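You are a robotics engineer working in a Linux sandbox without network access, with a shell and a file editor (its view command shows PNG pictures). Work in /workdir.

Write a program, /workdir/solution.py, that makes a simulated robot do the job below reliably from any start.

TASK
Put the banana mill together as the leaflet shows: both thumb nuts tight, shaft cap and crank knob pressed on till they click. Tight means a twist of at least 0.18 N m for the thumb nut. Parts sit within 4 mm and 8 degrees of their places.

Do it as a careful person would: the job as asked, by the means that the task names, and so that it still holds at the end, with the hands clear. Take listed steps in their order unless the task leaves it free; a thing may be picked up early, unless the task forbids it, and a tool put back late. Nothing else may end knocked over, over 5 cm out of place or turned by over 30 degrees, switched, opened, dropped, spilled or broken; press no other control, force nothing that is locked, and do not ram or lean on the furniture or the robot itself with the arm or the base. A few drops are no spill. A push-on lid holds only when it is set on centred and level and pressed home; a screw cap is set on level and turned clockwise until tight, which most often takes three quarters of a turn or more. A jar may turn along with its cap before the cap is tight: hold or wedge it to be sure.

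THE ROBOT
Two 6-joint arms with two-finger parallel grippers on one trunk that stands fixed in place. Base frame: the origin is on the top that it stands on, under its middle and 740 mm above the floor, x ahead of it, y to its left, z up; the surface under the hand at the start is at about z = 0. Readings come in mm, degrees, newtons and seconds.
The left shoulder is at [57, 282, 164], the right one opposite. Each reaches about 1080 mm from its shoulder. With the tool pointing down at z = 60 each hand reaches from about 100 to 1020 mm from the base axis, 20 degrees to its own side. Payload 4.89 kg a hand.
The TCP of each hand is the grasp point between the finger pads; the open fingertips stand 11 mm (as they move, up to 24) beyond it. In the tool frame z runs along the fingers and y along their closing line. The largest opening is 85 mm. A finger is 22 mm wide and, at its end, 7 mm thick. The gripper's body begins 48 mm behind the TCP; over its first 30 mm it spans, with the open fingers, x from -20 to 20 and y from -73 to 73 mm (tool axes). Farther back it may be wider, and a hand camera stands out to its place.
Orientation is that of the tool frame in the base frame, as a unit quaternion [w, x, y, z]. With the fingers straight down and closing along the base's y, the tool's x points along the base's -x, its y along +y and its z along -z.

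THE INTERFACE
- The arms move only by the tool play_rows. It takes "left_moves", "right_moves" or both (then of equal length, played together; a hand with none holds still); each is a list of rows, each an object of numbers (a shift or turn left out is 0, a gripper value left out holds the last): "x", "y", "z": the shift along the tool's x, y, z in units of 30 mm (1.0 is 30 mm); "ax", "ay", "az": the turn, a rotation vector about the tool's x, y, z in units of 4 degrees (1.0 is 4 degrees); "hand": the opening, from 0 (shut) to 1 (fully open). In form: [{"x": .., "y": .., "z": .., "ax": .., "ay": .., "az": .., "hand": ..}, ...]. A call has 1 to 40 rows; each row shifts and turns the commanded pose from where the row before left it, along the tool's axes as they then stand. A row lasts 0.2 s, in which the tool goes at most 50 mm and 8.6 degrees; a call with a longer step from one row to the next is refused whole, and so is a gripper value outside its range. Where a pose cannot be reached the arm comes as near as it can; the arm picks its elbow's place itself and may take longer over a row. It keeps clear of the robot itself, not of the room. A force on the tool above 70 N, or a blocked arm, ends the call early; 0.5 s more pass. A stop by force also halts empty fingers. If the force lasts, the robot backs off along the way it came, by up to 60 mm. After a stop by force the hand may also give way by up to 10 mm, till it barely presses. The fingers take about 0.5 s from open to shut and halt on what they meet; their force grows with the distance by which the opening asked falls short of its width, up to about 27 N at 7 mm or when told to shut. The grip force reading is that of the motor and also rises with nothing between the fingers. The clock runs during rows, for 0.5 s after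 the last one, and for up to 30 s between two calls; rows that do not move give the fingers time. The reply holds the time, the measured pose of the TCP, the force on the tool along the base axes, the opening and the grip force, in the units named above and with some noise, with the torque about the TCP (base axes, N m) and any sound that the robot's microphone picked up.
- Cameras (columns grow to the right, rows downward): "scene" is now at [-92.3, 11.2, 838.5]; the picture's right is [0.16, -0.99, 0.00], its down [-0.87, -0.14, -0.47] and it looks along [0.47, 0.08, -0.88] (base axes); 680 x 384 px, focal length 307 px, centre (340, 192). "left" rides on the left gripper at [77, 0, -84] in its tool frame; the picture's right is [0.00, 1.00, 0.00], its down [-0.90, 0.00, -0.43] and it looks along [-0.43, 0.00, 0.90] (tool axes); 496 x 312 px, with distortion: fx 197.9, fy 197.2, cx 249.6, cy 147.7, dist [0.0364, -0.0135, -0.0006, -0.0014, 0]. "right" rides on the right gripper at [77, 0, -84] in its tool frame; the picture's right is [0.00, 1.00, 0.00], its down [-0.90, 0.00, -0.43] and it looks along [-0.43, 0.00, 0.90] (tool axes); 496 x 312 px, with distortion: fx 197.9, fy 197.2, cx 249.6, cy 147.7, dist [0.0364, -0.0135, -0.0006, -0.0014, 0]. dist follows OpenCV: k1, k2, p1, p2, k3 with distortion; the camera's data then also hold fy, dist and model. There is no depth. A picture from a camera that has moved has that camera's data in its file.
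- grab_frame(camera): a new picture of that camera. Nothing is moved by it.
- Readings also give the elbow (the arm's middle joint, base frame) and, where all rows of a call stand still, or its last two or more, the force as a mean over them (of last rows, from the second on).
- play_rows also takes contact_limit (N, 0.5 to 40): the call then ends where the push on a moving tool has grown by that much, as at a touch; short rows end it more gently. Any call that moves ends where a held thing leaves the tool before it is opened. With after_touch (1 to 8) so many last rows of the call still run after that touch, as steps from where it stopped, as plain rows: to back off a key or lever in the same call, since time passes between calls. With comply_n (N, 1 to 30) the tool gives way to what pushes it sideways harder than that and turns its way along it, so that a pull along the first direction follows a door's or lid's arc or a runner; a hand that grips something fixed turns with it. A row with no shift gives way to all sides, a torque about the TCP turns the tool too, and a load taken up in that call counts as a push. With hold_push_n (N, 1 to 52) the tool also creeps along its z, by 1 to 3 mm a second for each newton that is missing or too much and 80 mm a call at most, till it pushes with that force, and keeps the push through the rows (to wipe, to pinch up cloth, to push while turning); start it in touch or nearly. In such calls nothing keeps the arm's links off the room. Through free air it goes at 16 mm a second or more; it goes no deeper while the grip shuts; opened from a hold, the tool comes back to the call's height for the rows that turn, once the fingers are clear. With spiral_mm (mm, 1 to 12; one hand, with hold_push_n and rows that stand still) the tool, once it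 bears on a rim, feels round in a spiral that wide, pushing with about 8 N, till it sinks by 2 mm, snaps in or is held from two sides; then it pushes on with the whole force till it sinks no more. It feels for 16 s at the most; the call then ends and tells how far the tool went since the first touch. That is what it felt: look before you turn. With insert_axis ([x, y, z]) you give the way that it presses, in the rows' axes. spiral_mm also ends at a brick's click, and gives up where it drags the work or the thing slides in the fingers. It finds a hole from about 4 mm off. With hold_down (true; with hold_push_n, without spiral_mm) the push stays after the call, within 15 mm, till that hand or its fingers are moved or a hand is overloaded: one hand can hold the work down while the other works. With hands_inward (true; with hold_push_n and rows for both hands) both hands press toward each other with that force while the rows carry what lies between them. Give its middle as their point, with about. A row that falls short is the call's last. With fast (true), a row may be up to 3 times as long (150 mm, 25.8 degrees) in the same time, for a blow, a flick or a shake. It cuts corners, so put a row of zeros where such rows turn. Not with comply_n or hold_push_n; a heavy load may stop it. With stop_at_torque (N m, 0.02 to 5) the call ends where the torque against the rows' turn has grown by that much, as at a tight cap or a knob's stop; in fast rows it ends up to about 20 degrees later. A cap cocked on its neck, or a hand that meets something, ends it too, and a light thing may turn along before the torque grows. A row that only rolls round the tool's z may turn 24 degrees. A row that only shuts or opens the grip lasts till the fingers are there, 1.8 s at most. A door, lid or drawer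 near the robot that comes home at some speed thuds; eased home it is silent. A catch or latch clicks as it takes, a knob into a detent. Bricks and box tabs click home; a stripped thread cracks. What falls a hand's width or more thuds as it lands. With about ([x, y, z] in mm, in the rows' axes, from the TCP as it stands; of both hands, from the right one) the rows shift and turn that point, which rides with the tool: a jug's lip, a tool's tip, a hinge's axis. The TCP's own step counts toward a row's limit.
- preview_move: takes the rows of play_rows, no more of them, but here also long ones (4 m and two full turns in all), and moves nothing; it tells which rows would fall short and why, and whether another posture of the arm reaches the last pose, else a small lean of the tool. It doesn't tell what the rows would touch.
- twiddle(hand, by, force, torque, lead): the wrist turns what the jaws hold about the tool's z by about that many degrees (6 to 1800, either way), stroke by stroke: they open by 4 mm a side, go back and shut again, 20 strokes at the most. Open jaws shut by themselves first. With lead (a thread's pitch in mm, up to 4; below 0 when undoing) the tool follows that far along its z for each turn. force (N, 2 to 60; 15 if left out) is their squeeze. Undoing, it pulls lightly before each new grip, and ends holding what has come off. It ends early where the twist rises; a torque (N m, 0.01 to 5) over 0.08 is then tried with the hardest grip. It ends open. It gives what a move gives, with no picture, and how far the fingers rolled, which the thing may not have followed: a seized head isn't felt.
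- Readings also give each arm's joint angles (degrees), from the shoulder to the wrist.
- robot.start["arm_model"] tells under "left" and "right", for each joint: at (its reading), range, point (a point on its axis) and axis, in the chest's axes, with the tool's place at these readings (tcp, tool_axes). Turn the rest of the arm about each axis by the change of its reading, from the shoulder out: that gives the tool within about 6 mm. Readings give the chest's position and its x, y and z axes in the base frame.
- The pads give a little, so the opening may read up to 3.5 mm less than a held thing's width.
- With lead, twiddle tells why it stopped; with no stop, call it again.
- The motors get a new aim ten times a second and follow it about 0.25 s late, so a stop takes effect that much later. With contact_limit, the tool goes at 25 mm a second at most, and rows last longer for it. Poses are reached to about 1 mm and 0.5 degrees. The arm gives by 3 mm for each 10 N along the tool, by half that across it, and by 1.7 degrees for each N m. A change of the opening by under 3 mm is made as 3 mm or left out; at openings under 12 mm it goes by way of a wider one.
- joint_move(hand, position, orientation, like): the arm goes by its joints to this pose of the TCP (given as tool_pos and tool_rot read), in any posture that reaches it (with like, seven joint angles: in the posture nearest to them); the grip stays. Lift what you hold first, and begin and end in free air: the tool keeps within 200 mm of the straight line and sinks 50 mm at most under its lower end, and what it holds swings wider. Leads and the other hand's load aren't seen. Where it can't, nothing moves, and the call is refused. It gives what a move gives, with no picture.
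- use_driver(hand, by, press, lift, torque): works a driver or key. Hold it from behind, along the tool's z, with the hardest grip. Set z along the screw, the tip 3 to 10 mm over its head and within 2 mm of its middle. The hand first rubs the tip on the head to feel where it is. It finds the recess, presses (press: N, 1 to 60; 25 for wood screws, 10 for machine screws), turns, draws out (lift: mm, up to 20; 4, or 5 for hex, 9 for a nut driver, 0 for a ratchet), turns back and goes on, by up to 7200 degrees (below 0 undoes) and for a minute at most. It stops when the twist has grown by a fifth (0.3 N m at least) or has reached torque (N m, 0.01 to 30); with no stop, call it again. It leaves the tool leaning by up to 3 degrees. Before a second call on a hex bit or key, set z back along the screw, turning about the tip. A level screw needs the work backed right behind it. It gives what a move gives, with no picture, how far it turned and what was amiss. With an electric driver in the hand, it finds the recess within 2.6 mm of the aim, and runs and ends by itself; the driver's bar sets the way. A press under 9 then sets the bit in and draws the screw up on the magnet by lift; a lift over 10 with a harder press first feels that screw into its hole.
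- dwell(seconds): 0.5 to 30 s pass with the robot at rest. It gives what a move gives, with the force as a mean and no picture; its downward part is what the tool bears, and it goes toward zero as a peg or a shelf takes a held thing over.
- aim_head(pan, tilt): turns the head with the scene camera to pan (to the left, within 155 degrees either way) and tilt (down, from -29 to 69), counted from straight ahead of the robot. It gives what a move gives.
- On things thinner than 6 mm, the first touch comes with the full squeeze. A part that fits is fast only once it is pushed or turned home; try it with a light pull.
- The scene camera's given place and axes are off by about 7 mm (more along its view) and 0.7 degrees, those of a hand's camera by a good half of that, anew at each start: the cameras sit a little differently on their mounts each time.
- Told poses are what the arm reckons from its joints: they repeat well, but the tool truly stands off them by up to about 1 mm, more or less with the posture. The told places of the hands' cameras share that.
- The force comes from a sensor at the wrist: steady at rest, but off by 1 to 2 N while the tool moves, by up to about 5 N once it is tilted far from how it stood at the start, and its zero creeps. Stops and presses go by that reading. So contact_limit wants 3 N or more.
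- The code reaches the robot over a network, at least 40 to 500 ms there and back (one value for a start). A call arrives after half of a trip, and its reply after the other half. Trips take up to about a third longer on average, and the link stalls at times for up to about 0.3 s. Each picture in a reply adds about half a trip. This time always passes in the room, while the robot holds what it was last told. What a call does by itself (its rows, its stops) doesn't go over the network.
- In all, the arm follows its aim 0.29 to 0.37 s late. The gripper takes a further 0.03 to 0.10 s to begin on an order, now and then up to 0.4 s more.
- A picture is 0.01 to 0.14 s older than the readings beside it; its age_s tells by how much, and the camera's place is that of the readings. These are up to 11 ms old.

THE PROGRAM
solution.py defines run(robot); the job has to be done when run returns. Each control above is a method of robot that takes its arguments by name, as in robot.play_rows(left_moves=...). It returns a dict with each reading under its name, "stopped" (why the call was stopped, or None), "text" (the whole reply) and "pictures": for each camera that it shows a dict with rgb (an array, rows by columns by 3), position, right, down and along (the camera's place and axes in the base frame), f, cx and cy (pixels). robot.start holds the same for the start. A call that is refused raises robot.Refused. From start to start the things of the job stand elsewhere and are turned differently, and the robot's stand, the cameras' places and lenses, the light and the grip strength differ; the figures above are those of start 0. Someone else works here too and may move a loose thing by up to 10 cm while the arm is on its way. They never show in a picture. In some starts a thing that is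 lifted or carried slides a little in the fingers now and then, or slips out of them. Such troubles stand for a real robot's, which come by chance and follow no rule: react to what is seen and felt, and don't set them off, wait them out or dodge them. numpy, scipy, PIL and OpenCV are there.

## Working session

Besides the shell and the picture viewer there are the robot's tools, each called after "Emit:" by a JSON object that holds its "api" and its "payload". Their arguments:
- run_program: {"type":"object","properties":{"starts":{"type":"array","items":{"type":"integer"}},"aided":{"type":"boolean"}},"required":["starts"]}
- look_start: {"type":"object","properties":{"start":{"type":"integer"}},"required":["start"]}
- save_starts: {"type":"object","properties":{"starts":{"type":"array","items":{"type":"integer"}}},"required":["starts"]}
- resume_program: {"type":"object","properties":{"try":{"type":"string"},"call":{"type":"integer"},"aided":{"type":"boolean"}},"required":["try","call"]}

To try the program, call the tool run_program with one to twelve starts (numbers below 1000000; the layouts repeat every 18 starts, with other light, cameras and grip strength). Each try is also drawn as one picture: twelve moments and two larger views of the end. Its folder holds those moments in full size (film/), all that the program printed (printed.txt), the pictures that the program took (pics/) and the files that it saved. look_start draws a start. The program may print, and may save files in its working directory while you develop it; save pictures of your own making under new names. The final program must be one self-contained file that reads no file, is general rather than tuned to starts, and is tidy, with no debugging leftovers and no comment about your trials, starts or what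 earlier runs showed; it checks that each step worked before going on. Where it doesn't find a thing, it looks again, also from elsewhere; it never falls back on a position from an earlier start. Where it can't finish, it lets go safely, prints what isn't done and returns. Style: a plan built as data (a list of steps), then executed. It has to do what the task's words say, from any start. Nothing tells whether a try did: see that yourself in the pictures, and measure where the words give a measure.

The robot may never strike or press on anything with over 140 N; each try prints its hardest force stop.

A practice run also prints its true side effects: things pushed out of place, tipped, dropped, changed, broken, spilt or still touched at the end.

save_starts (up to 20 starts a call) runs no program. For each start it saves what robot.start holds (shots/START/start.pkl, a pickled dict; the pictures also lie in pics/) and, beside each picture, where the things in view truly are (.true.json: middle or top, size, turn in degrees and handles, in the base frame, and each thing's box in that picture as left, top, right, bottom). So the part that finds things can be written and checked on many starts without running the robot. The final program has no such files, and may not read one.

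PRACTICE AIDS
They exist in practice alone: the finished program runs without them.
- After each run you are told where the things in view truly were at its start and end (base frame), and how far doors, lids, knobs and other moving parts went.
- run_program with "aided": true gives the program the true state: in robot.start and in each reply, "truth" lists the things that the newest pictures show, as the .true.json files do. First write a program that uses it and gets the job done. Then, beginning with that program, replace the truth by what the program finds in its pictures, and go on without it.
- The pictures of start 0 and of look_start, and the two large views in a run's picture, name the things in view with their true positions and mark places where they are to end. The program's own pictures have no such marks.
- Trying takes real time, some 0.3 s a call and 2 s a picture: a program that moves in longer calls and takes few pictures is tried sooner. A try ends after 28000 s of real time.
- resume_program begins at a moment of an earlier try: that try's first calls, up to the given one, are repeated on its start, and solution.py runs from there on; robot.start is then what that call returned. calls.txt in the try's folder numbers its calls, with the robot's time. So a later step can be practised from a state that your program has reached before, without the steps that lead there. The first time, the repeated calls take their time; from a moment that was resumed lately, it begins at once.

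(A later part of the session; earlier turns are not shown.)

```bash
cd /workdir/dev; ls -la . src; wc src/*; cat mk.sh; cat src/10_geometry.py src/20_shape.py src/30_models.py
```

```text
.:
total 2388
drwxr-xr-x 3 agent agent    4096 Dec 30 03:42 .
drwxr-xr-x 8 agent agent    4096 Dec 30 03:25 ..
-rw-r--r-- 1 agent agent    2905 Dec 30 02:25 aided.py
-rw-r--r-- 1 agent agent     747 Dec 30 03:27 c4.py
-rw-r--r-- 1 agent agent     377 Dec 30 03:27 c5.py
-rw-r--r-- 1 agent agent    1094 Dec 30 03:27 c6.py
-rw-r--r-- 1 agent agent    1759 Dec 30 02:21 calib0.py
-rw-r--r-- 1 agent agent    2717 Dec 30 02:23 calib1.py
-rw-r--r-- 1 agent agent    2039 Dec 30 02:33 calib2.py
-rw-r--r-- 1 agent agent    2268 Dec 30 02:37 calib3.py
-rw-r--r-- 1 agent agent 2167748 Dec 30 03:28 col.pkl
-rw-r--r-- 1 agent agent    1835 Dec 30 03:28 col.py
-rw-r--r-- 1 agent agent     970 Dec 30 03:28 col2.py
-rw-r--r-- 1 agent agent    1273 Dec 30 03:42 d1.py
-rw-r--r-- 1 agent agent     933 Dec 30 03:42 d2.py
-rw-r--r-- 1 agent agent     740 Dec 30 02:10 e1.py
-rw-r--r-- 1 agent agent    1733 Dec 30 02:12 e2.py
-rw-r--r-- 1 agent agent    2055 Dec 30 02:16 e3.py
-rw-r--r-- 1 agent agent    1092 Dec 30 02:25 e4.py
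-rw-r--r-- 1 agent agent     354 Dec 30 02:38 e5.py
-rw-r--r-- 1 agent agent     357 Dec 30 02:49 e6.py
-rw-r--r-- 1 agent agent     909 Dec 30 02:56 e7.py
-rw-r--r-- 1 agent agent     966 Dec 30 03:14 e8.py
-rw-r--r-- 1 agent agent    1994 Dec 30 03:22 e9.py
-rw-r--r-- 1 agent agent     457 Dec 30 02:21 err0.pkl
-rw-r--r-- 1 agent agent     457 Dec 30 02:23 err1.pkl
-rw-r--r-- 1 agent agent     457 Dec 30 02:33 err2.pkl
-rw-r--r-- 1 agent agent    2122 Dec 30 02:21 explib.py
-rw-r--r-- 1 agent agent    1212 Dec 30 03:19 fake.py
-rw-r--r-- 1 agent agent    2316 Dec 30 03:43 found0.pkl
-rw-r--r-- 1 agent agent    2316 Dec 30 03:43 found1.pkl
-rw-r--r-- 1 agent agent    2316 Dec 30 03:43 found10.pkl
-rw-r--r-- 1 agent agent    2316 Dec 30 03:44 found11.pkl
-rw-r--r-- 1 agent agent    2316 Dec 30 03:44 found12.pkl
-rw-r--r-- 1 agent agent    2316 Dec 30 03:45 found13.pkl
-rw-r--r-- 1 agent agent    2316 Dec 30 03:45 found14.pkl
-rw-r--r-- 1 agent agent    2316 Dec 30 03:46 found15.pkl
-rw-r--r-- 1 agent agent    2316 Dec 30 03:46 found16.pkl
-rw-r--r-- 1 agent agent    2316 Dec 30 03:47 found17.pkl
-rw-r--r-- 1 agent agent    2316 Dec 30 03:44 found2.pkl
-rw-r--r-- 1 agent agent    2316 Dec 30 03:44 found3.pkl
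-rw-r--r-- 1 agent agent    2316 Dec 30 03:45 found4.pkl
-rw-r--r-- 1 agent agent    2316 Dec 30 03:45 found5.pkl
-rw-r--r-- 1 agent agent    2316 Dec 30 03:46 found6.pkl
-rw-r--r-- 1 agent agent    2316 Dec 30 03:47 found7.pkl
-rw-r--r-- 1 agent agent    2316 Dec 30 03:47 found8.pkl
-rw-r--r-- 1 agent agent    2316 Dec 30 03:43 found9.pkl
-rw-r--r-- 1 agent agent    1576 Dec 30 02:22 hand0.py
-rw-r--r-- 1 agent agent    3275 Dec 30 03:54 lab.py
-rw-r--r-- 1 agent agent    2347 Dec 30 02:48 meas.py
-rw-r--r-- 1 agent agent      52 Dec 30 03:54 mk.sh
-rw-r--r-- 1 agent agent     637 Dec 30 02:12 mont.py
-rw-r--r-- 1 agent agent     457 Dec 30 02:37 mount0.pkl
-rw-r--r-- 1 agent agent    6073 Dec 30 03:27 mounts.pkl
-rw-r--r-- 1 agent agent    2029 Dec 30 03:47 o1.txt
-rw-r--r-- 1 agent agent    2024 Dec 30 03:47 o2.txt
-rw-r--r-- 1 agent agent    1091 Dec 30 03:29 ortho.py
-rw-r--r-- 1 agent agent     519 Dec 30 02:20 parts0.py
-rw-r--r-- 1 agent agent    7431 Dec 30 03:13 phys.py
drwxr-xr-x 2 agent agent    4096 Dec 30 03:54 src
-rw-r--r-- 1 agent agent     442 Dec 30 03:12 t1.py
-rw-r--r-- 1 agent agent     172 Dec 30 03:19 t2.py
-rw-r--r-- 1 agent agent    1302 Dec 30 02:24 t_arm.py
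-rw-r--r-- 1 agent agent    2173 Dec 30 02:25 truth0.pkl
-rw-r--r-- 1 agent agent    3919 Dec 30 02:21 vis0.py
-rw-r--r-- 1 agent agent     379 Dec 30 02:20 viz.py

src:
total 112
drwxr-xr-x 2 agent agent  4096 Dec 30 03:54 .
drwxr-xr-x 3 agent agent  4096 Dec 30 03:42 ..
-rw-r--r-- 1 agent agent  2988 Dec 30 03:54 10_geometry.py
-rw-r--r-- 1 agent agent  5978 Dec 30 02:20 20_shape.py
-rw-r--r-- 1 agent agent  7651 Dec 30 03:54 30_models.py
-rw-r--r-- 1 agent agent 12005 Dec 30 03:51 40_vision.py
-rw-r--r-- 1 agent agent 12399 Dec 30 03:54 50_world.py
-rw-r--r-- 1 agent agent  5745 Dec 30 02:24 60_arm.py
-rw-r--r-- 1 agent agent 12396 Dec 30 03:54 70_motion.py
-rw-r--r-- 1 agent agent  4424 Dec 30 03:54 75_grasps.py
-rw-r--r-- 1 agent agent 18535 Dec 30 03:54 80_cell.py
-rw-r--r-- 1 agent agent  2141 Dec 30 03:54 90_plan.py
  111   385  2988 src/10_geometry.py
  116   757  5978 src/20_shape.py
  188  1032  7651 src/30_models.py
  235  1532 12005 src/40_vision.py
  238  1479 12399 src/50_world.py
  111   740  5745 src/60_arm.py
  260  1424 12396 src/70_motion.py
   97   605  4424 src/75_grasps.py
  369  1979 18535 src/80_cell.py
   53   269  2141 src/90_plan.py
 1778 10202 84262 total
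cd /workdir/dev; cat src/*.py "$@" > ../solution.py
import copy
import functools
import itertools
from dataclasses import dataclass

import cv2
import numpy as np
from scipy import ndimage
from scipy.spatial import cKDTree
from scipy.spatial.transform import Rotation

# ---------------------------------------------------------------------------
# Geometry. Lengths are in mm, angles in degrees, poses are 4 x 4 matrices.
# ---------------------------------------------------------------------------

X, Y, Z = np.eye(3)


def unit(v):
    v = np.asarray(v, float)
    return v / np.maximum(np.linalg.norm(v, axis=-1, keepdims=True), 1e-12)


def pose(rotation=None, position=(0, 0, 0)):
    T = np.eye(4)
    if rotation is not None:
        T[:3, :3] = rotation
    T[:3, 3] = position
    return T


def shift(x=0.0, y=0.0, z=0.0):
    return pose(None, (x, y, z))


def spin(vector):
    """The pose that turns by a rotation vector."""
    return pose(cv2.Rodrigues(np.radians(np.asarray(vector, float)))[0])


def turn(axis, angle):
    return spin(unit(axis) * angle)


def spin_of(T):
    """The rotation vector of a pose."""
    return np.degrees(Rotation.from_matrix(T[:3, :3]).as_rotvec())


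def inverse(T):
    return pose(T[:3, :3].T, -T[:3, :3].T @ T[:3, 3])


def apply(T, points):
    return np.asarray(points, float) @ T[:3, :3].T + T[:3, 3]


def moved(T, offset):
    """The pose T shifted along the base axes."""
    return shift(*offset) @ T


def turned(T, vector, about):
    """The pose T turned by a rotation vector (base axes) about a point."""
    return shift(*about) @ spin(vector) @ shift(*-np.asarray(about, float)) @ T


def between(A, B, share):
    """The pose that lies this share of the way from A to B."""
    T = A @ spin(spin_of(inverse(A) @ B) * share)
    T[:3, 3] = A[:3, 3] + share * (B[:3, 3] - A[:3, 3])
    return T


def gap(A, B):
    """The distance and the angle between two poses."""
    return np.linalg.norm(A[:3, 3] - B[:3, 3]), np.linalg.norm(spin_of(inverse(A) @ B))


def angle_between(a, b):
    return np.degrees(np.arccos(np.clip(unit(a) @ unit(b), -1, 1)))


def swing(a, b):
    """The shortest rotation vector that takes direction a to direction b."""
    return unit(np.cross(a, b) + 1e-9 * np.cross(a, (0.6, 0.7, 0.4))) * angle_between(a, b)


def heading(v):
    return np.degrees(np.arctan2(v[1], v[0]))


def wrap(angle, period=360.0):
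    return (angle + period / 2) % period - period / 2


def circle(radius, count, phase=0.0):
    a = np.radians(phase) + np.arange(count) * 2 * np.pi / count
    return radius * np.stack([np.cos(a), np.sin(a)], 1)


def cheapest(options, further, bound=np.inf):
    """Of (cost, item) pairs, the one that is cheapest with its further cost; (inf, None) if none beats the bound."""
    best = (np.inf, None)
    for cost, item in sorted(options, key=lambda option: option[0]):
        if cost >= bound:
            break
        cost += further(item)
        if cost < bound:
            bound, best = cost, (cost, item)
    return best


# ---------------------------------------------------------------------------
# Shapes: solids as triangles, with points along their edges and on their faces.
# ---------------------------------------------------------------------------

class Shape:
    """A solid that is put together from turned pieces and prisms."""

    def __init__(self, spacing=1.5):
        self.spacing = spacing
        self.triangles = np.zeros((0, 3, 3))
        self.paints = np.zeros(0, 'U8')
        self.edges = np.zeros((0, 4, 3))    # point, direction and the normals of both faces
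        self.sharp = np.zeros(0, bool)

    def _add_edges(self, rows, sharp, at):
        rows = np.array(rows, float).reshape(-1, 4, 3) @ at[:3, :3].T
        rows[:, 0] += at[:3, 3]
        self.edges = np.concatenate([self.edges, rows])
        self.sharp = np.concatenate([self.sharp, np.full(len(rows), sharp)])

    def _add_faces(self, triangles, paint, at):
        triangles = apply(at, np.array(triangles, float).reshape(-1, 3, 3))
        area = np.linalg.norm(np.cross(triangles[:, 1] - triangles[:, 0], triangles[:, 2] - triangles[:, 0]), axis=1)
        self.triangles = np.concatenate([self.triangles, triangles[area > 1e-6]])
        self.paints = np.concatenate([self.paints, np.full((area > 1e-6).sum(), paint)])

    def _along(self, a, b):
        count = max(1, round(np.linalg.norm(b - a) / self.spacing))
        return [a + (b - a) * (i + 0.5) / count for i in range(count)]

    def _ring(self, r, z, normal_a, normal_b, at):
        rows = [[(r * c, r * s, z), (-s, c, 0)] + [(n[0] * c, n[0] * s, n[1]) for n in (normal_a, normal_b)]
                for c, s in circle(1, max(12, round(2 * np.pi * r / self.spacing)))]
        self._add_edges(rows, True, at)

    def lathe(self, profile, paint, at=np.eye(4)):
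        """Add a turned piece; its closed profile of (radius, height) runs up the outside."""
        profile = np.array(profile, float)
        steps = np.roll(profile, -1, 0) - profile
        normals = unit(steps[:, ::-1] * (1, -1))
        coarse = circle(1, 28 if profile[:, 0].max() > 20 else 16)
        fine, before, after = circle(1, 60), circle(1, 60, -3), circle(1, 60, 3)
        for i, (a, step, n) in enumerate(zip(profile, steps, normals)):
            b = a + step
            if a[0] == 0 and b[0] == 0:
                continue
            low, high = (np.column_stack([r * coarse, np.full(len(coarse), z)]) for r, z in (a, b))
            low2, high2 = np.roll(low, -1, 0), np.roll(high, -1, 0)
            self._add_faces(np.stack([low, low2, high2, low, high2, high], 1), paint, at)
            if a[0] > 0:
                count = len(self.sharp)
                self._ring(a[0], a[1], normals[i - 1], n, at)
                self.sharp[count:] = normals[i - 1] @ n < 0.8
            if n[0] > 0.2:
                rows = [[(*(r * f), z), (*(step[0] * f), step[1]), (*(n[0] * p), n[1]), (*(n[0] * q), n[1])]
                        for r, z in self._along(a, b) for f, p, q in zip(fine, before, after)]
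                self._add_edges(rows, False, at)
        return self

    def prism(self, outline, bottom, top, paint, at=np.eye(4)):
        """Add a prism over a convex, anticlockwise outline."""
        low, high = (np.column_stack([outline, np.full(len(outline), z)]) for z in (bottom, top))
        normals = unit(np.cross(np.roll(low, -1, 0) - low, Z))
        rows, faces = [], []
        for i in range(len(low)):
            j = (i + 1) % len(low)
            rows += [[p, low[j] - low[i], normals[i], -Z] for p in self._along(low[i], low[j])]
            rows += [[p, low[j] - low[i], normals[i], Z] for p in self._along(high[i], high[j])]
            rows += [[p, Z, normals[i], normals[j]] for p in self._along(low[j], high[j])]
            faces += [[low[i], low[j], high[j]], [low[i], high[j], high[i]],
                      [low[0], low[j], low[i]], [high[0], high[i], high[j]]]
        self._add_edges(rows, True, at)
        self._add_faces(faces, paint, at)
        return self

    def box(self, xs, ys, zs, paint, at=np.eye(4)):
        return self.prism([(xs[0], ys[0]), (xs[1], ys[0]), (xs[1], ys[1]), (xs[0], ys[1])], *zs, paint, at)

    def hole(self, radius, bottom, top, at):
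        """Mark both mouths of a hole through a plate."""
        self._ring(radius, top, (0, 1), (0, 1), at)
        self._ring(radius, bottom, (0, -1), (0, -1), at)
        return self

    def finish(self):
        """Scatter points evenly over the faces."""
        a, b, c = self.triangles.transpose(1, 0, 2)
        cross = np.cross(b - a, c - a)
        area = np.linalg.norm(cross, axis=1) / 2
        count = int(np.clip(area.sum() / 5, 500, 1600))
        face = np.searchsorted(np.cumsum(area), (np.arange(count) + 0.5) * area.sum() / count)
        u, v = (np.arange(count)[:, None] * (0.7548777, 0.5698403) % 1).T
        u, v = np.where(u + v > 1, 1 - u, u)[:, None], np.where(u + v > 1, 1 - v, v)[:, None]
        self.skin = a[face] + u * (b - a)[face] + v * (c - a)[face]
        self.skin_normals, self.skin_paints = unit(cross[face]), self.paints[face]
        self.corners = np.unique(self.triangles.reshape(-1, 3).round(2), axis=0)
        self.middle = (self.corners.min(0) + self.corners.max(0)) / 2
        self.radius = np.linalg.norm(self.corners - self.middle, axis=1).max()
        self.cloud = np.concatenate([self.corners[::2], self.skin[::2]])
        return self


def hidden(eye, points, triangles):
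    """Which points lie behind one of the triangles, seen from the eye."""
    a, b, c = (triangles - eye).transpose(1, 0, 2)
    normal = np.cross(b - a, c - a)
    depth = np.einsum('ij,ij->i', normal, a)
    front = depth < 0
    a, b, c, normal, depth = (m[front].astype(np.float32) for m in (a, b, c, normal, depth))
    rays = (points - eye).astype(np.float32)
    hit = rays @ normal.T < depth
    for p, q in ((a, b), (b, c), (c, a)):
        hit &= rays @ np.cross(p, q).T <= 0
    return hit.any(1)


# ---------------------------------------------------------------------------
# The things of the job. A part's origin is under its axis, and its z points up
# as it sits in the mill. The mill's x runs from the left post to the right one.
# ---------------------------------------------------------------------------

BOARD_HALF = np.array([400.0, 165.0])
BOARD_TOP = 16.0
REST_X, REST_Y, REST_HEIGHT = 45.0, -115.0, 10.0
POST_X = 68.0
CRANK_ARM = 40.0


def base_shape():
    s = Shape(2.5).box((-90, 90), (-50, 50), (3, 15), 'cream')
    s.lathe([(30, 15), (33, 15), (33, 19), (30, 19)], 'cream')
    for x in (-POST_X, POST_X):
        s.lathe([(0, 15), (8, 15), (8, 85), (4, 85), (4, 153), (3, 154), (0, 154)], 'steel', shift(x))
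    return s.finish()


def board_shape():
    return Shape(4).box(*zip(-BOARD_HALF, BOARD_HALF), (0, BOARD_TOP), 'green').finish()


def board_fittings_shape():
    """The pegs and the two rests that are fixed to the board."""
    s = Shape(8)
    for x, y, radius in ((160, 80, 5), (250, 90, 3.5), (310, 90, 3.5)):
        s.lathe([(0, 0), (radius, 0), (radius, 14), (0, 14)], 'cream', shift(x, y, BOARD_TOP))
    for x in (-REST_X, REST_X):
        s.box((-4, 4), (-20, 20), (0, REST_HEIGHT), 'cream', shift(x, REST_Y, BOARD_TOP))
    return s.finish()


def leaflet_shape():
    """The room of the leaflet, which leans back behind the board's far edge."""
    return Shape(8).box((-215, 215), (0, 335), (-4, 0), 'cream', shift(y=173) @ turn(X, 54)).finish()


def cup_shape():
    return Shape(2).lathe([(0, 0), (28, 0), (28, 40), (26, 40), (26, 2), (0, 2)], 'yellow').finish()


def hopper_shape():
    s = Shape(2).lathe([(18.5, 0), (21, 0), (21, 5), (37, 23), (45.5, 23), (45.5, 64), (42.3, 64), (42.3, 27.5),
                        (36.5, 27.5), (18.5, 5)], 'steel')
    for side in (0, 180):
        s.box((45, 81), (-12, 12), (25, 29), 'steel', turn(Z, side))
        s.hole(5, 25, 29, turn(Z, side) @ shift(POST_X))
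    return s.finish()


def sieve_shape():
    return Shape(2).lathe([(0, 0), (41.3, 0), (41.3, 3), (6, 3), (6, 22.5), (4.5, 24), (0, 24)], 'brass').finish()


def paddle_shape():
    s = Shape().lathe([(6.5, 0), (10.5, 0), (10.5, 29), (0, 29), (0, 22), (6.5, 22)], 'red')
    for side in (0, 120, 240):
        s.box((10, 38.8), (-1.2, 1.2), (-8.8, 8.8), 'red', turn(Z, side) @ shift(z=7.1) @ turn(X, -49))
    s.lathe([(0, 29), (6, 29), (6, 47.3), (0, 47.3)], 'steel')
    s.prism(circle(5.8, 6, 30), 47.3, 64.8, 'steel')
    return s.lathe([(0, 64.8), (4, 64.8), (4, 73), (3, 74), (0, 74)], 'steel').finish()


def sleeve_shape():
    return Shape().lathe([(5, 0), (9, 0), (9, 42.7), (5, 42.7)], 'black').finish()


def bridge_shape():
    s = Shape(2).box((-82, 82), (-13, 13), (0, 8), 'steel')
    return s.hole(6.6, 0, 8, shift()).hole(4.7, 0, 8, shift(POST_X)).hole(4.7, 0, 8, shift(-POST_X)).finish()


def nut_shape():
    return Shape().lathe([(4.2, 0), (9, 0), (9, 4.3), (13.4, 4.3), (13.4, 14.8), (4.2, 14.8)], 'brass').finish()


def crank_shape():
    s = Shape().lathe([(5.9, 0), (12.2, 0), (12.2, 12.5), (5.9, 12.5)], 'black')
    s.box((10, 46), (-7, 7), (0, 7.5), 'black')
    return s.lathe([(0, 7.5), (4, 7.5), (4, 23), (3, 24), (0, 24)], 'steel', shift(CRANK_ARM)).finish()


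def cap_shape():
    return Shape(1).lathe([(4, 0), (9.5, 0), (9.5, 12.8), (6, 16), (0, 16), (0, 9), (4, 9)], 'red').finish()


def knob_shape():
    return Shape(1).lathe([(4, 0), (9.9, 0), (10.1, 15), (11.5, 26.5), (7.6, 32), (0, 32), (0, 15), (4, 15)],
                          'wood').finish()


@dataclass(eq=False)
class Pinch:
    """Where the pads can close on a part: along the y of a frame whose origin lies between them."""
    frame: np.ndarray
    width: float
    bite: float            # how far the fingertips should pass that origin
    fits: bool = True      # good for fitting the part, not only for laying it down elsewhere


@dataclass(eq=False)
class Kind:
    """One kind of thing: its looks, the ways that it can lie and the ways to hold it."""
    name: str
    shape: Shape
    paint: str
    period: float          # it looks the same after this turn about its axis; 0 if it is round
    rests: tuple           # its directions that can point down when it lies loose
    pinches: tuple = ()
    count: int = 1
    reversible: bool = False

    def symmetries(self):
        turns = [turn(Z, angle) for angle in np.arange(0, 360, self.period or 15)]
        over = turned(np.eye(4), X * 180, self.shape.middle)
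        return turns + [over @ T for T in turns if self.reversible]


# In the order in which they are looked for: the plainest first.
KINDS = {kind.name: kind for kind in (
    Kind('base', base_shape(), 'cream', 180, (-Z,)),
    Kind('hopper', hopper_shape(), 'steel', 180, (-Z,),
         (Pinch(shift(0, 43.3, 56), 4.6, 14),)),
    Kind('bridge', bridge_shape(), 'steel', 180, (-Z,),
         (Pinch(shift(z=4), 26, 5),)),
    Kind('cup', cup_shape(), 'yellow', 0, (-Z, X, Z),
         (Pinch(shift(z=30), 56, 12),)),
    Kind('sieve', sieve_shape(), 'brass', 0, (-Z,),
         (Pinch(shift(z=15), 12, 8),)),
    Kind('paddle', paddle_shape(), 'red', 120, (-Z, (0.43, 0.85, 0.31), (0.46, 0.58, -0.67)),
         (Pinch(shift(z=56) @ turn(Z, 30), 10, 7), Pinch(shift(z=42), 12, 7, fits=False))),
    Kind('sleeve', sleeve_shape(), 'black', 0, (-Z, X),
         (Pinch(shift(z=30), 18, 9),), count=2, reversible=True),
    Kind('crank', crank_shape(), 'black', 360, (-Z, (0.11, 1, 0), (0.11, -1, 0), (-0.22, 0, 1)),
         (Pinch(shift(z=6.5), 24.4, 4.5),
          Pinch(shift(CRANK_ARM, 0, 16) @ turn(Z, 90), 8, 6.5, fits=False),
          Pinch(shift(CRANK_ARM, 0, 16), 8, 6.5, fits=False))),
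    Kind('knob', knob_shape(), 'wood', 0, (-Z, (1, 0, -0.06), Z),
         (Pinch(shift(z=24), 23, 8),)),
    Kind('nut', nut_shape(), 'brass', 0, (-Z, X, Z),
         (Pinch(shift(z=9.5), 26.8, 6),), count=2),
    Kind('cap', cap_shape(), 'red', 0, (-Z, X, Z),
         (Pinch(shift(z=8), 19, 5.5),)),
)}


# ---------------------------------------------------------------------------
# The hand, in the tool frame.
# ---------------------------------------------------------------------------

FULL_WIDTH = 85.0
DOWN = turn(Y, 180)
PADS = [0, 4]    # among the hand's boxes


def fingertip(width):
    """How far the fingertips stand beyond the TCP at this opening."""
    return np.sqrt(57.5 ** 2 - (width / 2 - 5.7) ** 2) - 33.2


def hand_boxes(width):
    """Boxes (rows of low and high corner) that enclose the fingers, the body and the camera."""
    tip, half = fingertip(width), width / 2
    finger = [((-11, half, tip - 37.5), (11, half + 7, tip)),
              ((-8, half + 6, tip - 42), (8, half + 12.5, tip - 6)),
              ((-15, max(half - 6, min(half, 7)), tip - 62), (15, half + 32, tip - 42)),
              ((-20, max(half * 0.3, 6), -92), (20, 62 + half * 0.27, tip - 58))]
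    mirrored = [((lo[0], -hi[1], lo[2]), (hi[0], -lo[1], hi[2])) for lo, hi in finger]
    body = [((-20, -42, -100), (20, 42, -48)), ((-37, -37, -150), (37, 37, -96)),
            ((-56, -16, -122), (-30, 16, -80)), ((60, -15, -118), (100, 15, -78)), ((30, -8, -120), (70, 8, -98))]
    return np.array(finger + mirrored + body, float)


def boxes_shape(boxes, spacing=50):
    s = Shape(spacing)
    for low, high in boxes:
        s.box(*zip(low, high), 'black')
    return s


def strips_shape(width):
    """The light strips on the sides of the fingers that face the camera."""
    tip, half = fingertip(width), width / 2
    return boxes_shape([((10.99, low, tip - 38), (11, low + 5.25, tip - 3.7)) for low in (half + 1.55, -half - 6.8)], 1.5)
```

```bash
cd /workdir/dev; cat src/40_vision.py src/50_world.py
```

```text
# ---------------------------------------------------------------------------
# Pictures, and fitting shapes to them.
# ---------------------------------------------------------------------------

class Screen:
    """A solid at its place, which hides what lies behind it."""

    def __init__(self, shape, T):
        self.triangles = apply(T, shape.triangles)
        corners = self.triangles.reshape(-1, 3)
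        middle = (corners.min(0) + corners.max(0)) / 2
        self.bead = np.array([(*middle, np.linalg.norm(corners - middle, axis=1).max())])


def behind_beads(eye, points, beads):
    """Which points have one of the spheres in their line of sight."""
    rays, centres = points - eye, beads[:, :3] - eye
    length = np.linalg.norm(rays, axis=1, keepdims=True)
    along = rays @ centres.T / length
    nearest = np.clip(along, 0, length)
    return ((centres ** 2).sum(1) - 2 * nearest * along + nearest ** 2 < beads[:, 3] ** 2).any(1)


def in_sight(eye, points, screens, beads):
    """Which points have neither a screen nor a sphere before them."""
    clear = ~behind_beads(eye, points, beads)
    for screen in screens:
        near = clear & behind_beads(eye, points, screen.bead)
        if near.any():
            clear[near] = ~hidden(eye, points[near], screen.triangles)
    return clear


def told_pose(picture):
    u, _, vt = np.linalg.svd(np.column_stack([picture['right'], picture['down'], picture['along']]))
    return pose(u @ vt, picture['position'])


def ramp(value, low, high):
    return np.clip((value - low) / (high - low), 0, 1)


def paint_maps(image):
    """For each paint, how well each pixel's colour agrees with it, from 0 to 1."""
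    hue, saturation, value = cv2.split(cv2.cvtColor(image / 255, cv2.COLOR_RGB2HSV))
    hue, light = wrap(hue - 120) + 120, value / np.percentile(value, 60)

    def hues(*corners):
        return ramp(hue, *corners[:2]) * ramp(hue, *corners[:1:-1]) * ramp(light, 0.15, 0.3)

    green = hues(70, 88, 145, 160) * ramp(saturation, 0.1, 0.17)
    return {
        'green': green,
        'red': hues(-20, -8, 17, 26) * ramp(saturation, 0.27, 0.45),
        'yellow': hues(24, 30, 54, 64) * ramp(saturation, 0.4, 0.7),
        'wood': hues(18, 25, 35, 42) * ramp(saturation, 0.25, 0.4) * ramp(saturation, 0.85, 0.65),
        'brass': hues(30, 37, 72, 88) * ramp(saturation, 0.28, 0.42),
        'cream': hues(20, 30, 62, 80) * ramp(saturation, 0.45, 0.33) * ramp(light, 0.8, 1.1),
        'black': ramp(light, 0.68, 0.42) * ramp(saturation, 0.6, 0.4),
        'steel': (1 - green) * ramp(saturation, 0.35, 0.2),
    }


class View:
    """A picture, the pose of its camera and the parts of the robot that stand in its way."""

    def __init__(self, picture, camera, screens, beads):
        self.camera, self.screens, self.beads = camera, screens, beads
        self.focal = np.array([picture['f'], picture.get('fy', picture['f'])])
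        self.centre = np.array([picture['cx'], picture['cy']]) - 0.5
        self.distortion = np.array(picture.get('dist', np.zeros(5)), float)
        self.image = cv2.GaussianBlur(picture['rgb'].astype(np.float32), (0, 0), 0.5)
        self.size = np.array(self.image.shape[1::-1])
        gx, gy = (cv2.Sobel(self.image, -1, i, 1 - i) / 8 for i in (1, 0))
        xx, yy, xy = (gx * gx).sum(2), (gy * gy).sum(2), (gx * gy).sum(2)
        grain = 5 + 3 * np.sqrt(np.median(xx + yy))
        self.contours = np.dstack([xx - yy, 2 * xy]) / (xx + yy + grain ** 2)[..., None]
        self.rough_contours = 1.3 * cv2.GaussianBlur(self.contours, (0, 0), 1.5)
        self.paints = paint_maps(self.image)

    @property
    def eye(self):
        return self.camera[:3, 3]

    def project(self, points):
        q = apply(inverse(self.camera), points)
        depth = np.maximum(q[..., 2], 1)
        x, y = q[..., 0] / depth, q[..., 1] / depth
        r2 = np.minimum(x * x + y * y, 3)
        k1, k2, p1, p2, k3 = self.distortion
        k = 1 + r2 * (k1 + r2 * (k2 + r2 * k3))
        return np.stack([x * k + 2 * p1 * x * y + p2 * (r2 + 2 * x * x),
                         y * k + 2 * p2 * x * y + p1 * (r2 + 2 * y * y)], -1) * self.focal + self.centre

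    def shows(self, points, screens=()):
        """Which points are in the picture, with nothing of the robot or of the screens before them."""
        pixels = self.project(points)
        shown = ((pixels > 3) & (pixels < self.size - 4)).all(1)
        shown[shown] = in_sight(self.eye, points[shown], (*self.screens, *screens), self.beads)
        return shown


def lookup(image, pixels):
    columns, rows = (np.clip(np.rint(pixels[..., i]).astype(int), 0, image.shape[1 - i] - 1) for i in (0, 1))
    return image[rows, columns]


def interpolate(image, pixels):
    pixels = pixels.astype(np.float32)
    return cv2.remap(image, pixels[..., 0], pixels[..., 1], cv2.INTER_CUBIC, borderMode=cv2.BORDER_REPLICATE)


def doubled(normals):
    """Directions at twice their angle, so that opposite ones become equal."""
    return np.column_stack([normals[:, 0] ** 2 - normals[:, 1] ** 2, 2 * normals[:, 0] * normals[:, 1]])


def visible_edges(shape, T, view, screens=(), most=500):
    """The shape's edge points that a view shows.

    With each come its outward normal in the picture, whether it is on the outline and its length in pixels.
    """
    eye = apply(inverse(T), view.eye)
    points, directions, first, second = shape.edges.transpose(1, 0, 2)
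    front = [np.einsum('ij,ij->i', eye - points, normals) > 0 for normals in (first, second)]
    index = np.flatnonzero((front[0] != front[1]) | (shape.sharp & front[0] & front[1]))
    stride = 1 + len(index) // most
    index = index[::stride]
    lifted = points[index] + 0.5 * unit(first[index] + second[index]) + 0.5 * unit(eye - points[index])
    shown = view.shows(apply(T, lifted), screens)
    shown[shown] = ~hidden(eye, lifted[shown], shape.triangles)
    index = index[shown]
    points, directions, outline = points[index], unit(directions[index]), (front[0] != front[1])[index]
    outward = unit(np.cross(directions, points - eye))
    outward *= np.where(np.einsum('ij,ij->i', outward, first[index] + second[index]) < 0, -1, 1)[:, None]
    outline[outline] = ~hidden(eye, eye + 3 * (points + outward - eye)[outline], shape.triangles)
    pixels, ahead, beside = (view.project(apply(T, points + step)) for step in (0, directions, outward))
    normals = unit((ahead - pixels)[:, ::-1] * (1, -1))
    normals *= np.where(np.einsum('ij,ij->i', normals, beside - pixels) < 0, -1, 1)[:, None]
    return points, normals, outline, np.linalg.norm(ahead - pixels, axis=1) * shape.spacing * stride


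def edge_candidates(view, pixels, normals, reach):
    """Where along each normal the colour changes fastest, and how clearly."""
    steps = np.arange(-reach - 1, reach + 1.1, 0.5)
    line = pixels[:, None] + steps[:, None] * normals[:, None]
    profile = interpolate(view.image, line)
    change = np.linalg.norm(profile[:, 2:] - profile[:, :-2], axis=2)
    before, here, after = change[:, :-2], change[:, 1:-1], change[:, 2:]
    offsets = steps[2:-2] + 0.25 * np.clip((before - after) / np.minimum(before - 2 * here + after, -1e-6), -1, 1)
    facing = np.einsum('ijk,ik->ij', interpolate(view.contours, line[:, 2:-2]), doubled(normals))
    return offsets, ((here >= before) & (here > after)) * ramp(facing, 0.1, 0.9) * np.sqrt(here / 50)


def align(sightings, spreads, reaches, start=0.0):
    """Adjust numbers, each 0 give or take its spread, till the shapes' edges lie on those of the pictures.

    sightings(numbers) lists (view, shape, pose, screens). Outlines may all look a little too wide or too narrow.
    """
    spreads = np.append(spreads, 0.3)
    x = np.append(np.zeros(len(spreads) - 1) + start, 0)
    for reach in reaches:
        varied = [sightings(x[:-1] + 0.01 * change) for change in np.eye(len(x) - 1)]
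        found = []
        for i, (view, shape, T, screens) in enumerate(sightings(x[:-1])):
            points, normals, outline, lengths = visible_edges(shape, T, view, screens)
            if len(points):
                pixels = view.project(apply(T, points))
                slopes = [np.einsum('ij,ij->i', view.project(apply(other[i][2], points)) - pixels, normals) / 0.01
                          for other in varied]
                weights = np.minimum(lengths, 4) / 10 * np.where(outline, 1, 0.5)
                candidates = edge_candidates(view, pixels + x[-1] * normals * outline[:, None], normals, reach)
                found.append((np.column_stack(slopes + [outline]), weights, *candidates))
        if not found:
            break
        slopes, weights, offsets, strengths = map(np.concatenate, zip(*found))
        step = np.zeros(len(x))
        for blur in np.geomspace(reach * 0.6, max(0.6, reach * 0.2), 8):
            belief = strengths * np.exp(-0.5 * ((offsets - (slopes @ step)[:, None]) / blur) ** 2)
            total = belief.sum(1) + 1e-9
            weighted = slopes.T * weights * total / (total + 0.15) / max(0.5, blur * 0.6) ** 2
            step = np.linalg.solve(weighted @ slopes + np.diag(spreads ** -2),
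                                   weighted @ ((belief * offsets).sum(1) / total) - x / spreads ** 2)
        x = x + step
    return x[:-1]


def nudge(numbers, frame):
    """The motion that shifts along and turns round a frame's axes by six numbers."""
    return frame @ shift(*numbers[:3]) @ spin(numbers[3:6]) @ inverse(frame)


def fit(shape, T, views, spreads, screens=(), frame=None, reaches=(5, 3, 2)):
    """The pose near T that suits the views best; the spreads are along and round the frame's or the base axes."""
    frame = shift(*apply(T, shape.middle)) if frame is None else frame
    x = align(lambda x: [(view, shape, nudge(x, frame) @ T, screens) for view in views], spreads, reaches)
    return nudge(x, frame) @ T


def likeness(kind, T, views, screens=(), offsets=np.zeros((1, 3)), rough=False):
    """How well the views bear out a thing at the pose T plus each offset, from about 0 to 1."""
    shape, total, weight = kind.shape, np.zeros(len(offsets)), 0.1
    for view in views:
        points, normals, outline, lengths = visible_edges(shape, T, view, screens, 120 if rough else 400)
        if len(points) < 8:
            continue
        middle = apply(T, shape.middle)
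        slide = (view.project(middle + offsets) - view.project(middle))[:, None]
        pixels = view.project(apply(T, points)) + slide
        weights = lengths * np.where(outline, 1, 0.5)
        contours = lookup(view.rough_contours if rough else view.contours, pixels)
        support = np.einsum('ijk,jk->ij', contours, doubled(normals)) - np.where(outline, 0, 0.2)
        score = support @ weights / max(lengths[outline].sum() + 5, weights.sum() / 2)
        if kind.paint != 'steel':
            facing = np.einsum('ij,ij->i', unit(apply(inverse(T), view.eye) - shape.skin), shape.skin_normals)
            index = np.flatnonzero((facing > 0.3) & (shape.skin_paints == kind.paint))
            skin = apply(T, shape.skin[index[::1 + len(index) // 80]])
            skin = skin[view.shows(skin, screens)]
            paint = view.paints[kind.paint]
            inside = lookup(paint, view.project(skin) + slide).sum(1) / (len(skin) + 1)
            outside = lookup(paint, (pixels + 2.5 * normals)[:, outline]).sum(1) / (outline.sum() + 1)
            score = (score + inside - 0.7 * outside) / 2
        share = weights.sum() / (shape.radius * 4)
        total, weight = total + share * score, weight + share
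    return total / weight


def best_views(views, spot, radius, screens, count=5):
    """The views that show most of the room round a spot."""
    points = spot + np.column_stack([circle(radius * 0.7, 12), np.full(12, 5)])
    worth = np.array([view.shows(points, screens).mean() ** 2 * view.focal[0] / np.linalg.norm(view.eye - spot)
                      for view in views])
    return [views[i] for i in np.argsort(-worth)[:count] if worth[i] > 0.02]


# ---------------------------------------------------------------------------
# What is known of the table, and how things are found on it.
# ---------------------------------------------------------------------------

CELL = 2.5
GROUND = np.stack(np.meshgrid(np.arange(40, 700, CELL), np.arange(-640, 760, CELL), 0, indexing='ij'), -1)[:, :, 0]
BOARD, FITTINGS, LEAFLET = board_shape(), board_fittings_shape(), leaflet_shape()
SURE, LIKELY = 0.55, 0.4    # likenesses


@dataclass(eq=False)
class Thing:
    kind: Kind
    pose: np.ndarray = None    # None while it is not known where the thing is
    seat: np.ndarray = None    # its proper pose in the mill's frame, once it has been put there
    lost: bool = False         # it has left its last known pose

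    @property
    def shape(self):
        return self.kind.shape

    @property
    def middle(self):
        return apply(self.pose, self.shape.middle)


class Room:
    """The obstacles, as points, and the floor under them."""

    def __init__(self, points, floor):
        self.points, self.floor = points, floor
        self.tree = cKDTree(points)

    def box_gap(self, T, boxes):
        """How clear boxes in the frame T stay of everything, up to 25 mm."""
        corners = apply(T, box_corners(boxes))
        height = (corners[:, 2] - self.floor(corners)).min()
        if height < 0:
            return height
        near = ((self.points > corners.min(0) - 25) & (self.points < corners.max(0) + 25)).all(1)
        return min(25, height, box_gap(apply(inverse(T), self.points[near]), boxes))

    def bead_gap(self, beads):
        distance = self.tree.query(beads[:, :3], distance_upper_bound=100)[0]
        return (np.minimum(distance, beads[:, 2] - BOARD_TOP) - beads[:, 3]).min()


def levelled(T, height=BOARD_TOP):
    """The pose that stands upright at this height, at the place and with the heading of T."""
    return shift(T[0, 3], T[1, 3], height) @ turn(Z, heading(T[:3, 0]))


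def find_board(view):
    """The pose of the green board in a view of the whole table, or None."""
    green = lookup(view.paints['green'], view.project(GROUND + BOARD_TOP * Z))
    labels, count = ndimage.label(cv2.GaussianBlur(green, (0, 0), 2) > 0.5)
    areas = np.bincount(labels.ravel())
    patch = GROUND[(labels > 0) & (areas[labels] > 1500), :2].astype(np.float32)
    if not len(patch):
        return None
    middle, sides, angle = cv2.minAreaRect(patch)
    if abs(np.sort(sides)[::-1] - 2 * BOARD_HALF).max() > 45:
        return None
    board = shift(*middle) @ turn(Z, wrap(angle + 90 * (sides[0] < sides[1]) + 90, 180) - 90)
    return fit(BOARD, board, [view], (15, 15, 5, 0.1, 0.1, 2))


class World:
    """The board and the things. The board's y points away from the robot."""

    def __init__(self, board, feet):
        self.board = board
        self.open_ground = np.linalg.norm(GROUND[:, :, None, :2] - feet, axis=3).min(2) > 115
        self.things = [Thing(kind) for kind in KINDS.values() for _ in range(kind.count)]
        self.base = self.things[0]

    def known(self, without=()):
        return [thing for thing in self.things if thing.pose is not None and not thing.lost and thing not in without]

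    def mill(self):
        return [thing for thing in self.known() if thing is self.base or thing.seat is not None]

    def move_mill(self, T):
        motion = T @ inverse(self.base.pose)
        for thing in self.mill():
            thing.pose = motion @ thing.pose

    def past_edge(self, points):
        """How far the points lie outside the board's edges, along its x and y."""
        return abs(apply(inverse(self.board), points)[..., :2]) - BOARD_HALF

    def floor(self, points, margin=0.0):
        return BOARD_TOP * (self.past_edge(points).max(-1) < margin)

    def room(self, *without):
        rim = BOARD.edges[:, 0]
        points = [apply(self.board, np.concatenate([FITTINGS.cloud, LEAFLET.skin, LEAFLET.edges[:, 0], rim]))]
        points += [apply(thing.pose, thing.shape.cloud) for thing in self.known(without)]
        return Room(np.concatenate(points), self.floor)

    def screens(self, *without):
        return ([Screen(BOARD, moved(self.board, -2 * Z)), Screen(LEAFLET, self.board)]
                + [Screen(thing.shape, thing.pose) for thing in self.known(without)])

    def attitudes(self, kind, spot):
        """The ways in which a thing can lie with its middle over a spot, and whether it then leans on the board."""
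        radius, leans = kind.shape.radius, [0]
        past = self.past_edge(spot)
        outward = self.board[:3, past.argmax()]
        outward = outward * np.sign(outward @ (spot - self.board[:3, 3]))
        if -18 < past.max() < radius + 5:
            leans += [11, 20, 30, 42]
        for down in kind.rests:
            period = kind.period if abs(unit(down)[2]) > 0.999 else 360
            for yaw, lean in itertools.product(np.arange(0, period or 1, min(20, 300 / radius)), leans):
                attitude = turn(np.cross(Z, outward), lean) @ turn(Z, yaw) @ spin(swing(down, -Z))
                yield shift(*spot) @ attitude @ shift(*-kind.shape.middle), lean > 0

    def rest(self, shape, T, offsets, leaning):
        """The offsets, with the heights at which the shape then rests; if it leans, those that it can lean at."""
        points = apply(T, shape.cloud[::1 + len(shape.cloud) // 250]) + offsets[:, None]
        on_board = apply(inverse(self.board), points)
        on_rests = (abs(abs(on_board[..., 0]) - REST_X) < 4) & (abs(on_board[..., 1] - REST_Y) < 20)
        rises = (self.floor(points, -1) + REST_HEIGHT * on_rests - points[..., 2]).max(1)
        offsets = offsets + np.outer(rises, Z)
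        if leaning:
            lowest = points[0, :, 2].min() + rises
            return offsets[(lowest < 5) & (self.past_edge(points).max(2).min(1) < 1)]
        return offsets

    def spots(self, kind, views):
        """The places where the views show the kind's paint best, apart from known things."""
        ground = GROUND + (self.floor(GROUND) + 8)[..., None] * Z
        coarse, size = ground[2::5, 2::5], ground.shape[1::-1]
        total, weight = 0, 0
        for view in views:
            free = np.ones(view.image.shape[:2], np.float32)
            for thing in self.known():
                hull = cv2.convexHull(view.project(apply(thing.pose, thing.shape.corners)).astype(np.int32))
                cv2.fillConvexPoly(free, hull, 0)
            shown = view.shows(coarse.reshape(-1, 3), [Screen(LEAFLET, self.board)]).reshape(coarse.shape[:2])
            pixels = view.project(ground)
            share = cv2.resize(shown.astype(np.float32), size) ** 3 * lookup(cv2.erode(free, np.ones((7, 7))), pixels)
            share *= (300 / np.linalg.norm(ground - view.eye, axis=2)) ** 2
            total, weight = total + share * lookup(view.paints[kind.paint], pixels), weight + share
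        if kind.paint in ('steel', 'cream'):
            total = total * (self.floor(ground, -6) > 0)
        blur = kind.shape.radius * 0.3 / CELL
        paint = self.open_ground * total / (weight + 0.15)
        heat = cv2.GaussianBlur(paint, (0, 0), blur) - cv2.GaussianBlur(paint, (0, 0), 3 * blur)
        peaks = np.argwhere((heat == ndimage.maximum_filter(heat, 2 * int(2 * blur) + 3)) & (heat > 0.05))
        return [ground[i, j] for i, j in peaks[np.argsort(-heat[tuple(peaks.T)])]]

    def search(self, thing, spot, reach, views):
        """The likeness and the pose of a loose thing's best fit within reach of a spot."""
        kind, shape = thing.kind, thing.shape
        screens = self.screens(*(self.mill() if thing is self.base else [thing]))
        views = best_views(views, spot, shape.radius, screens)
        steps = np.arange(-12, 13) * max(2.5, reach / 12)
        grid = np.array([(x, y, 0) for x in steps for y in steps if np.hypot(x, y) <= reach])
        guesses = []
        for T, leaning in self.attitudes(kind, spot):
            offsets = self.rest(shape, T, grid, leaning)
            if len(offsets):
                level = np.median(offsets[:, 2]) * Z
                scores = likeness(kind, moved(T, level), views[:3], screens, offsets - level, rough=True)
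                guesses.append((scores.max(), leaning, moved(T, offsets[scores.argmax()])))
        guesses.sort(key=lambda guess: -guess[0])
        best = (0.0, None)
        for _, leaning, T in guesses[:6] + [guess for guess in guesses[6:] if not guess[1]][:2]:
            T = fit(shape, T, views, (6, 6, 4, 8, 8, 15) if leaning else (6, 6, 0.5, 0.5, 0.5, 15), screens)
            score = likeness(kind, T, views, screens)[0] - 0.03 * leaning
            best = max(best, (score, T), key=lambda found: found[0])
        return best

    def find(self, thing, views):
        """Look for a loose thing all over the views. Returns its pose, or None."""
        best = (LIKELY, None)
        for spot in self.spots(thing.kind, views)[:8]:
            best = max(best, self.search(thing, spot, 8 + 0.45 * thing.shape.radius, views), key=lambda found: found[0])
            if best[0] > SURE:
                break
        return best[1]

    def best_fit(self, thing, guesses, views, spreads, frame=None):
        """The likeness and the pose of the best fit that starts from one of the likeliest guesses."""
        screens = self.screens(thing)
        guesses = sorted(guesses, key=lambda T: -likeness(thing.kind, T, views, screens, rough=True)[0])
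        fits = [fit(thing.shape, T, views, spreads, screens, frame) for T in guesses[:3]]
        return max(((likeness(thing.kind, T, views, screens)[0], T) for T in fits), key=lambda found: found[0])

    def search_over_seat(self, thing, views):
        """The best fit of a thing that may be caught somewhere over its seat."""
        proper = self.base.pose @ thing.seat
        return self.best_fit(thing, [moved(proper, rise * Z) for rise in range(0, 70, 3)], views, (2, 2, 3, 4, 4, 10))

    def search_in_fingers(self, thing, frame, views):
        """The best fit of a held thing that may have slid along the pads, whose axes the frame has."""
        guesses = [nudge((x, 0, z, 0, tilt, 0), frame) @ thing.pose
                   for x, z, tilt in itertools.product((-5, 0, 5), (-4, 0, 4, 8), (-10, 0, 10))]
        return self.best_fit(thing, guesses, views, (2.5, 0.5, 2.5, 0.6, 4, 4), frame)[1]

    def mill_likeness(self, T, views):
        """How well the views bear out the mill with its base at T."""
        motion = T @ inverse(self.base.pose)
        support, length = 0, 20
        for thing, view in itertools.product(self.mill(), views):
            screens = [Screen(other.shape, motion @ other.pose if other in self.mill() else other.pose)
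                       for other in self.known([thing])]
            points, normals, outline, lengths = visible_edges(thing.shape, motion @ thing.pose, view, screens)
            contours = lookup(view.contours, view.project(apply(motion @ thing.pose, points)))
            support += ((contours * doubled(normals)).sum(1) * lengths)[outline].sum()
            length += lengths[outline].sum()
        return support / length

    def sight_mill(self, views):
        """Fit the mill as a whole to the views. Returns the small motion that brings it onto them."""
        parts = [(thing, self.screens(thing)) for thing in self.mill()]
        frame = moved(self.base.pose, 60 * Z)

        def sightings(x):
            return [(view, thing.shape, nudge(x, frame) @ thing.pose, screens)
                    for view in views for thing, screens in parts]

        return nudge(align(sightings, (4, 4, 0.7, 0.25, 0.25, 2), (7, 4, 2)), frame)

    def free_spots(self, near):
        """Places on the board with room all round them, the nearest first."""
        spots = GROUND[::8, ::8].reshape(-1, 3) + BOARD_TOP * Z
        spots = spots[(self.past_edge(spots).max(1) < -45) & (apply(inverse(self.board), spots)[:, 1] < 60)]
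        points = np.concatenate([apply(self.board, FITTINGS.cloud)]
                                + [apply(thing.pose, thing.shape.cloud) for thing in self.known()])
        space = cKDTree(points[:, :2]).query(spots[:, :2])[0]
        from_mill = np.linalg.norm((spots - self.base.pose[:3, 3])[:, :2], axis=1)
        cost = np.linalg.norm(spots - near, axis=1) - 8 * np.minimum(space, 90) - 4 * np.minimum(from_mill, 220)
        return spots[np.argsort(cost)]
```

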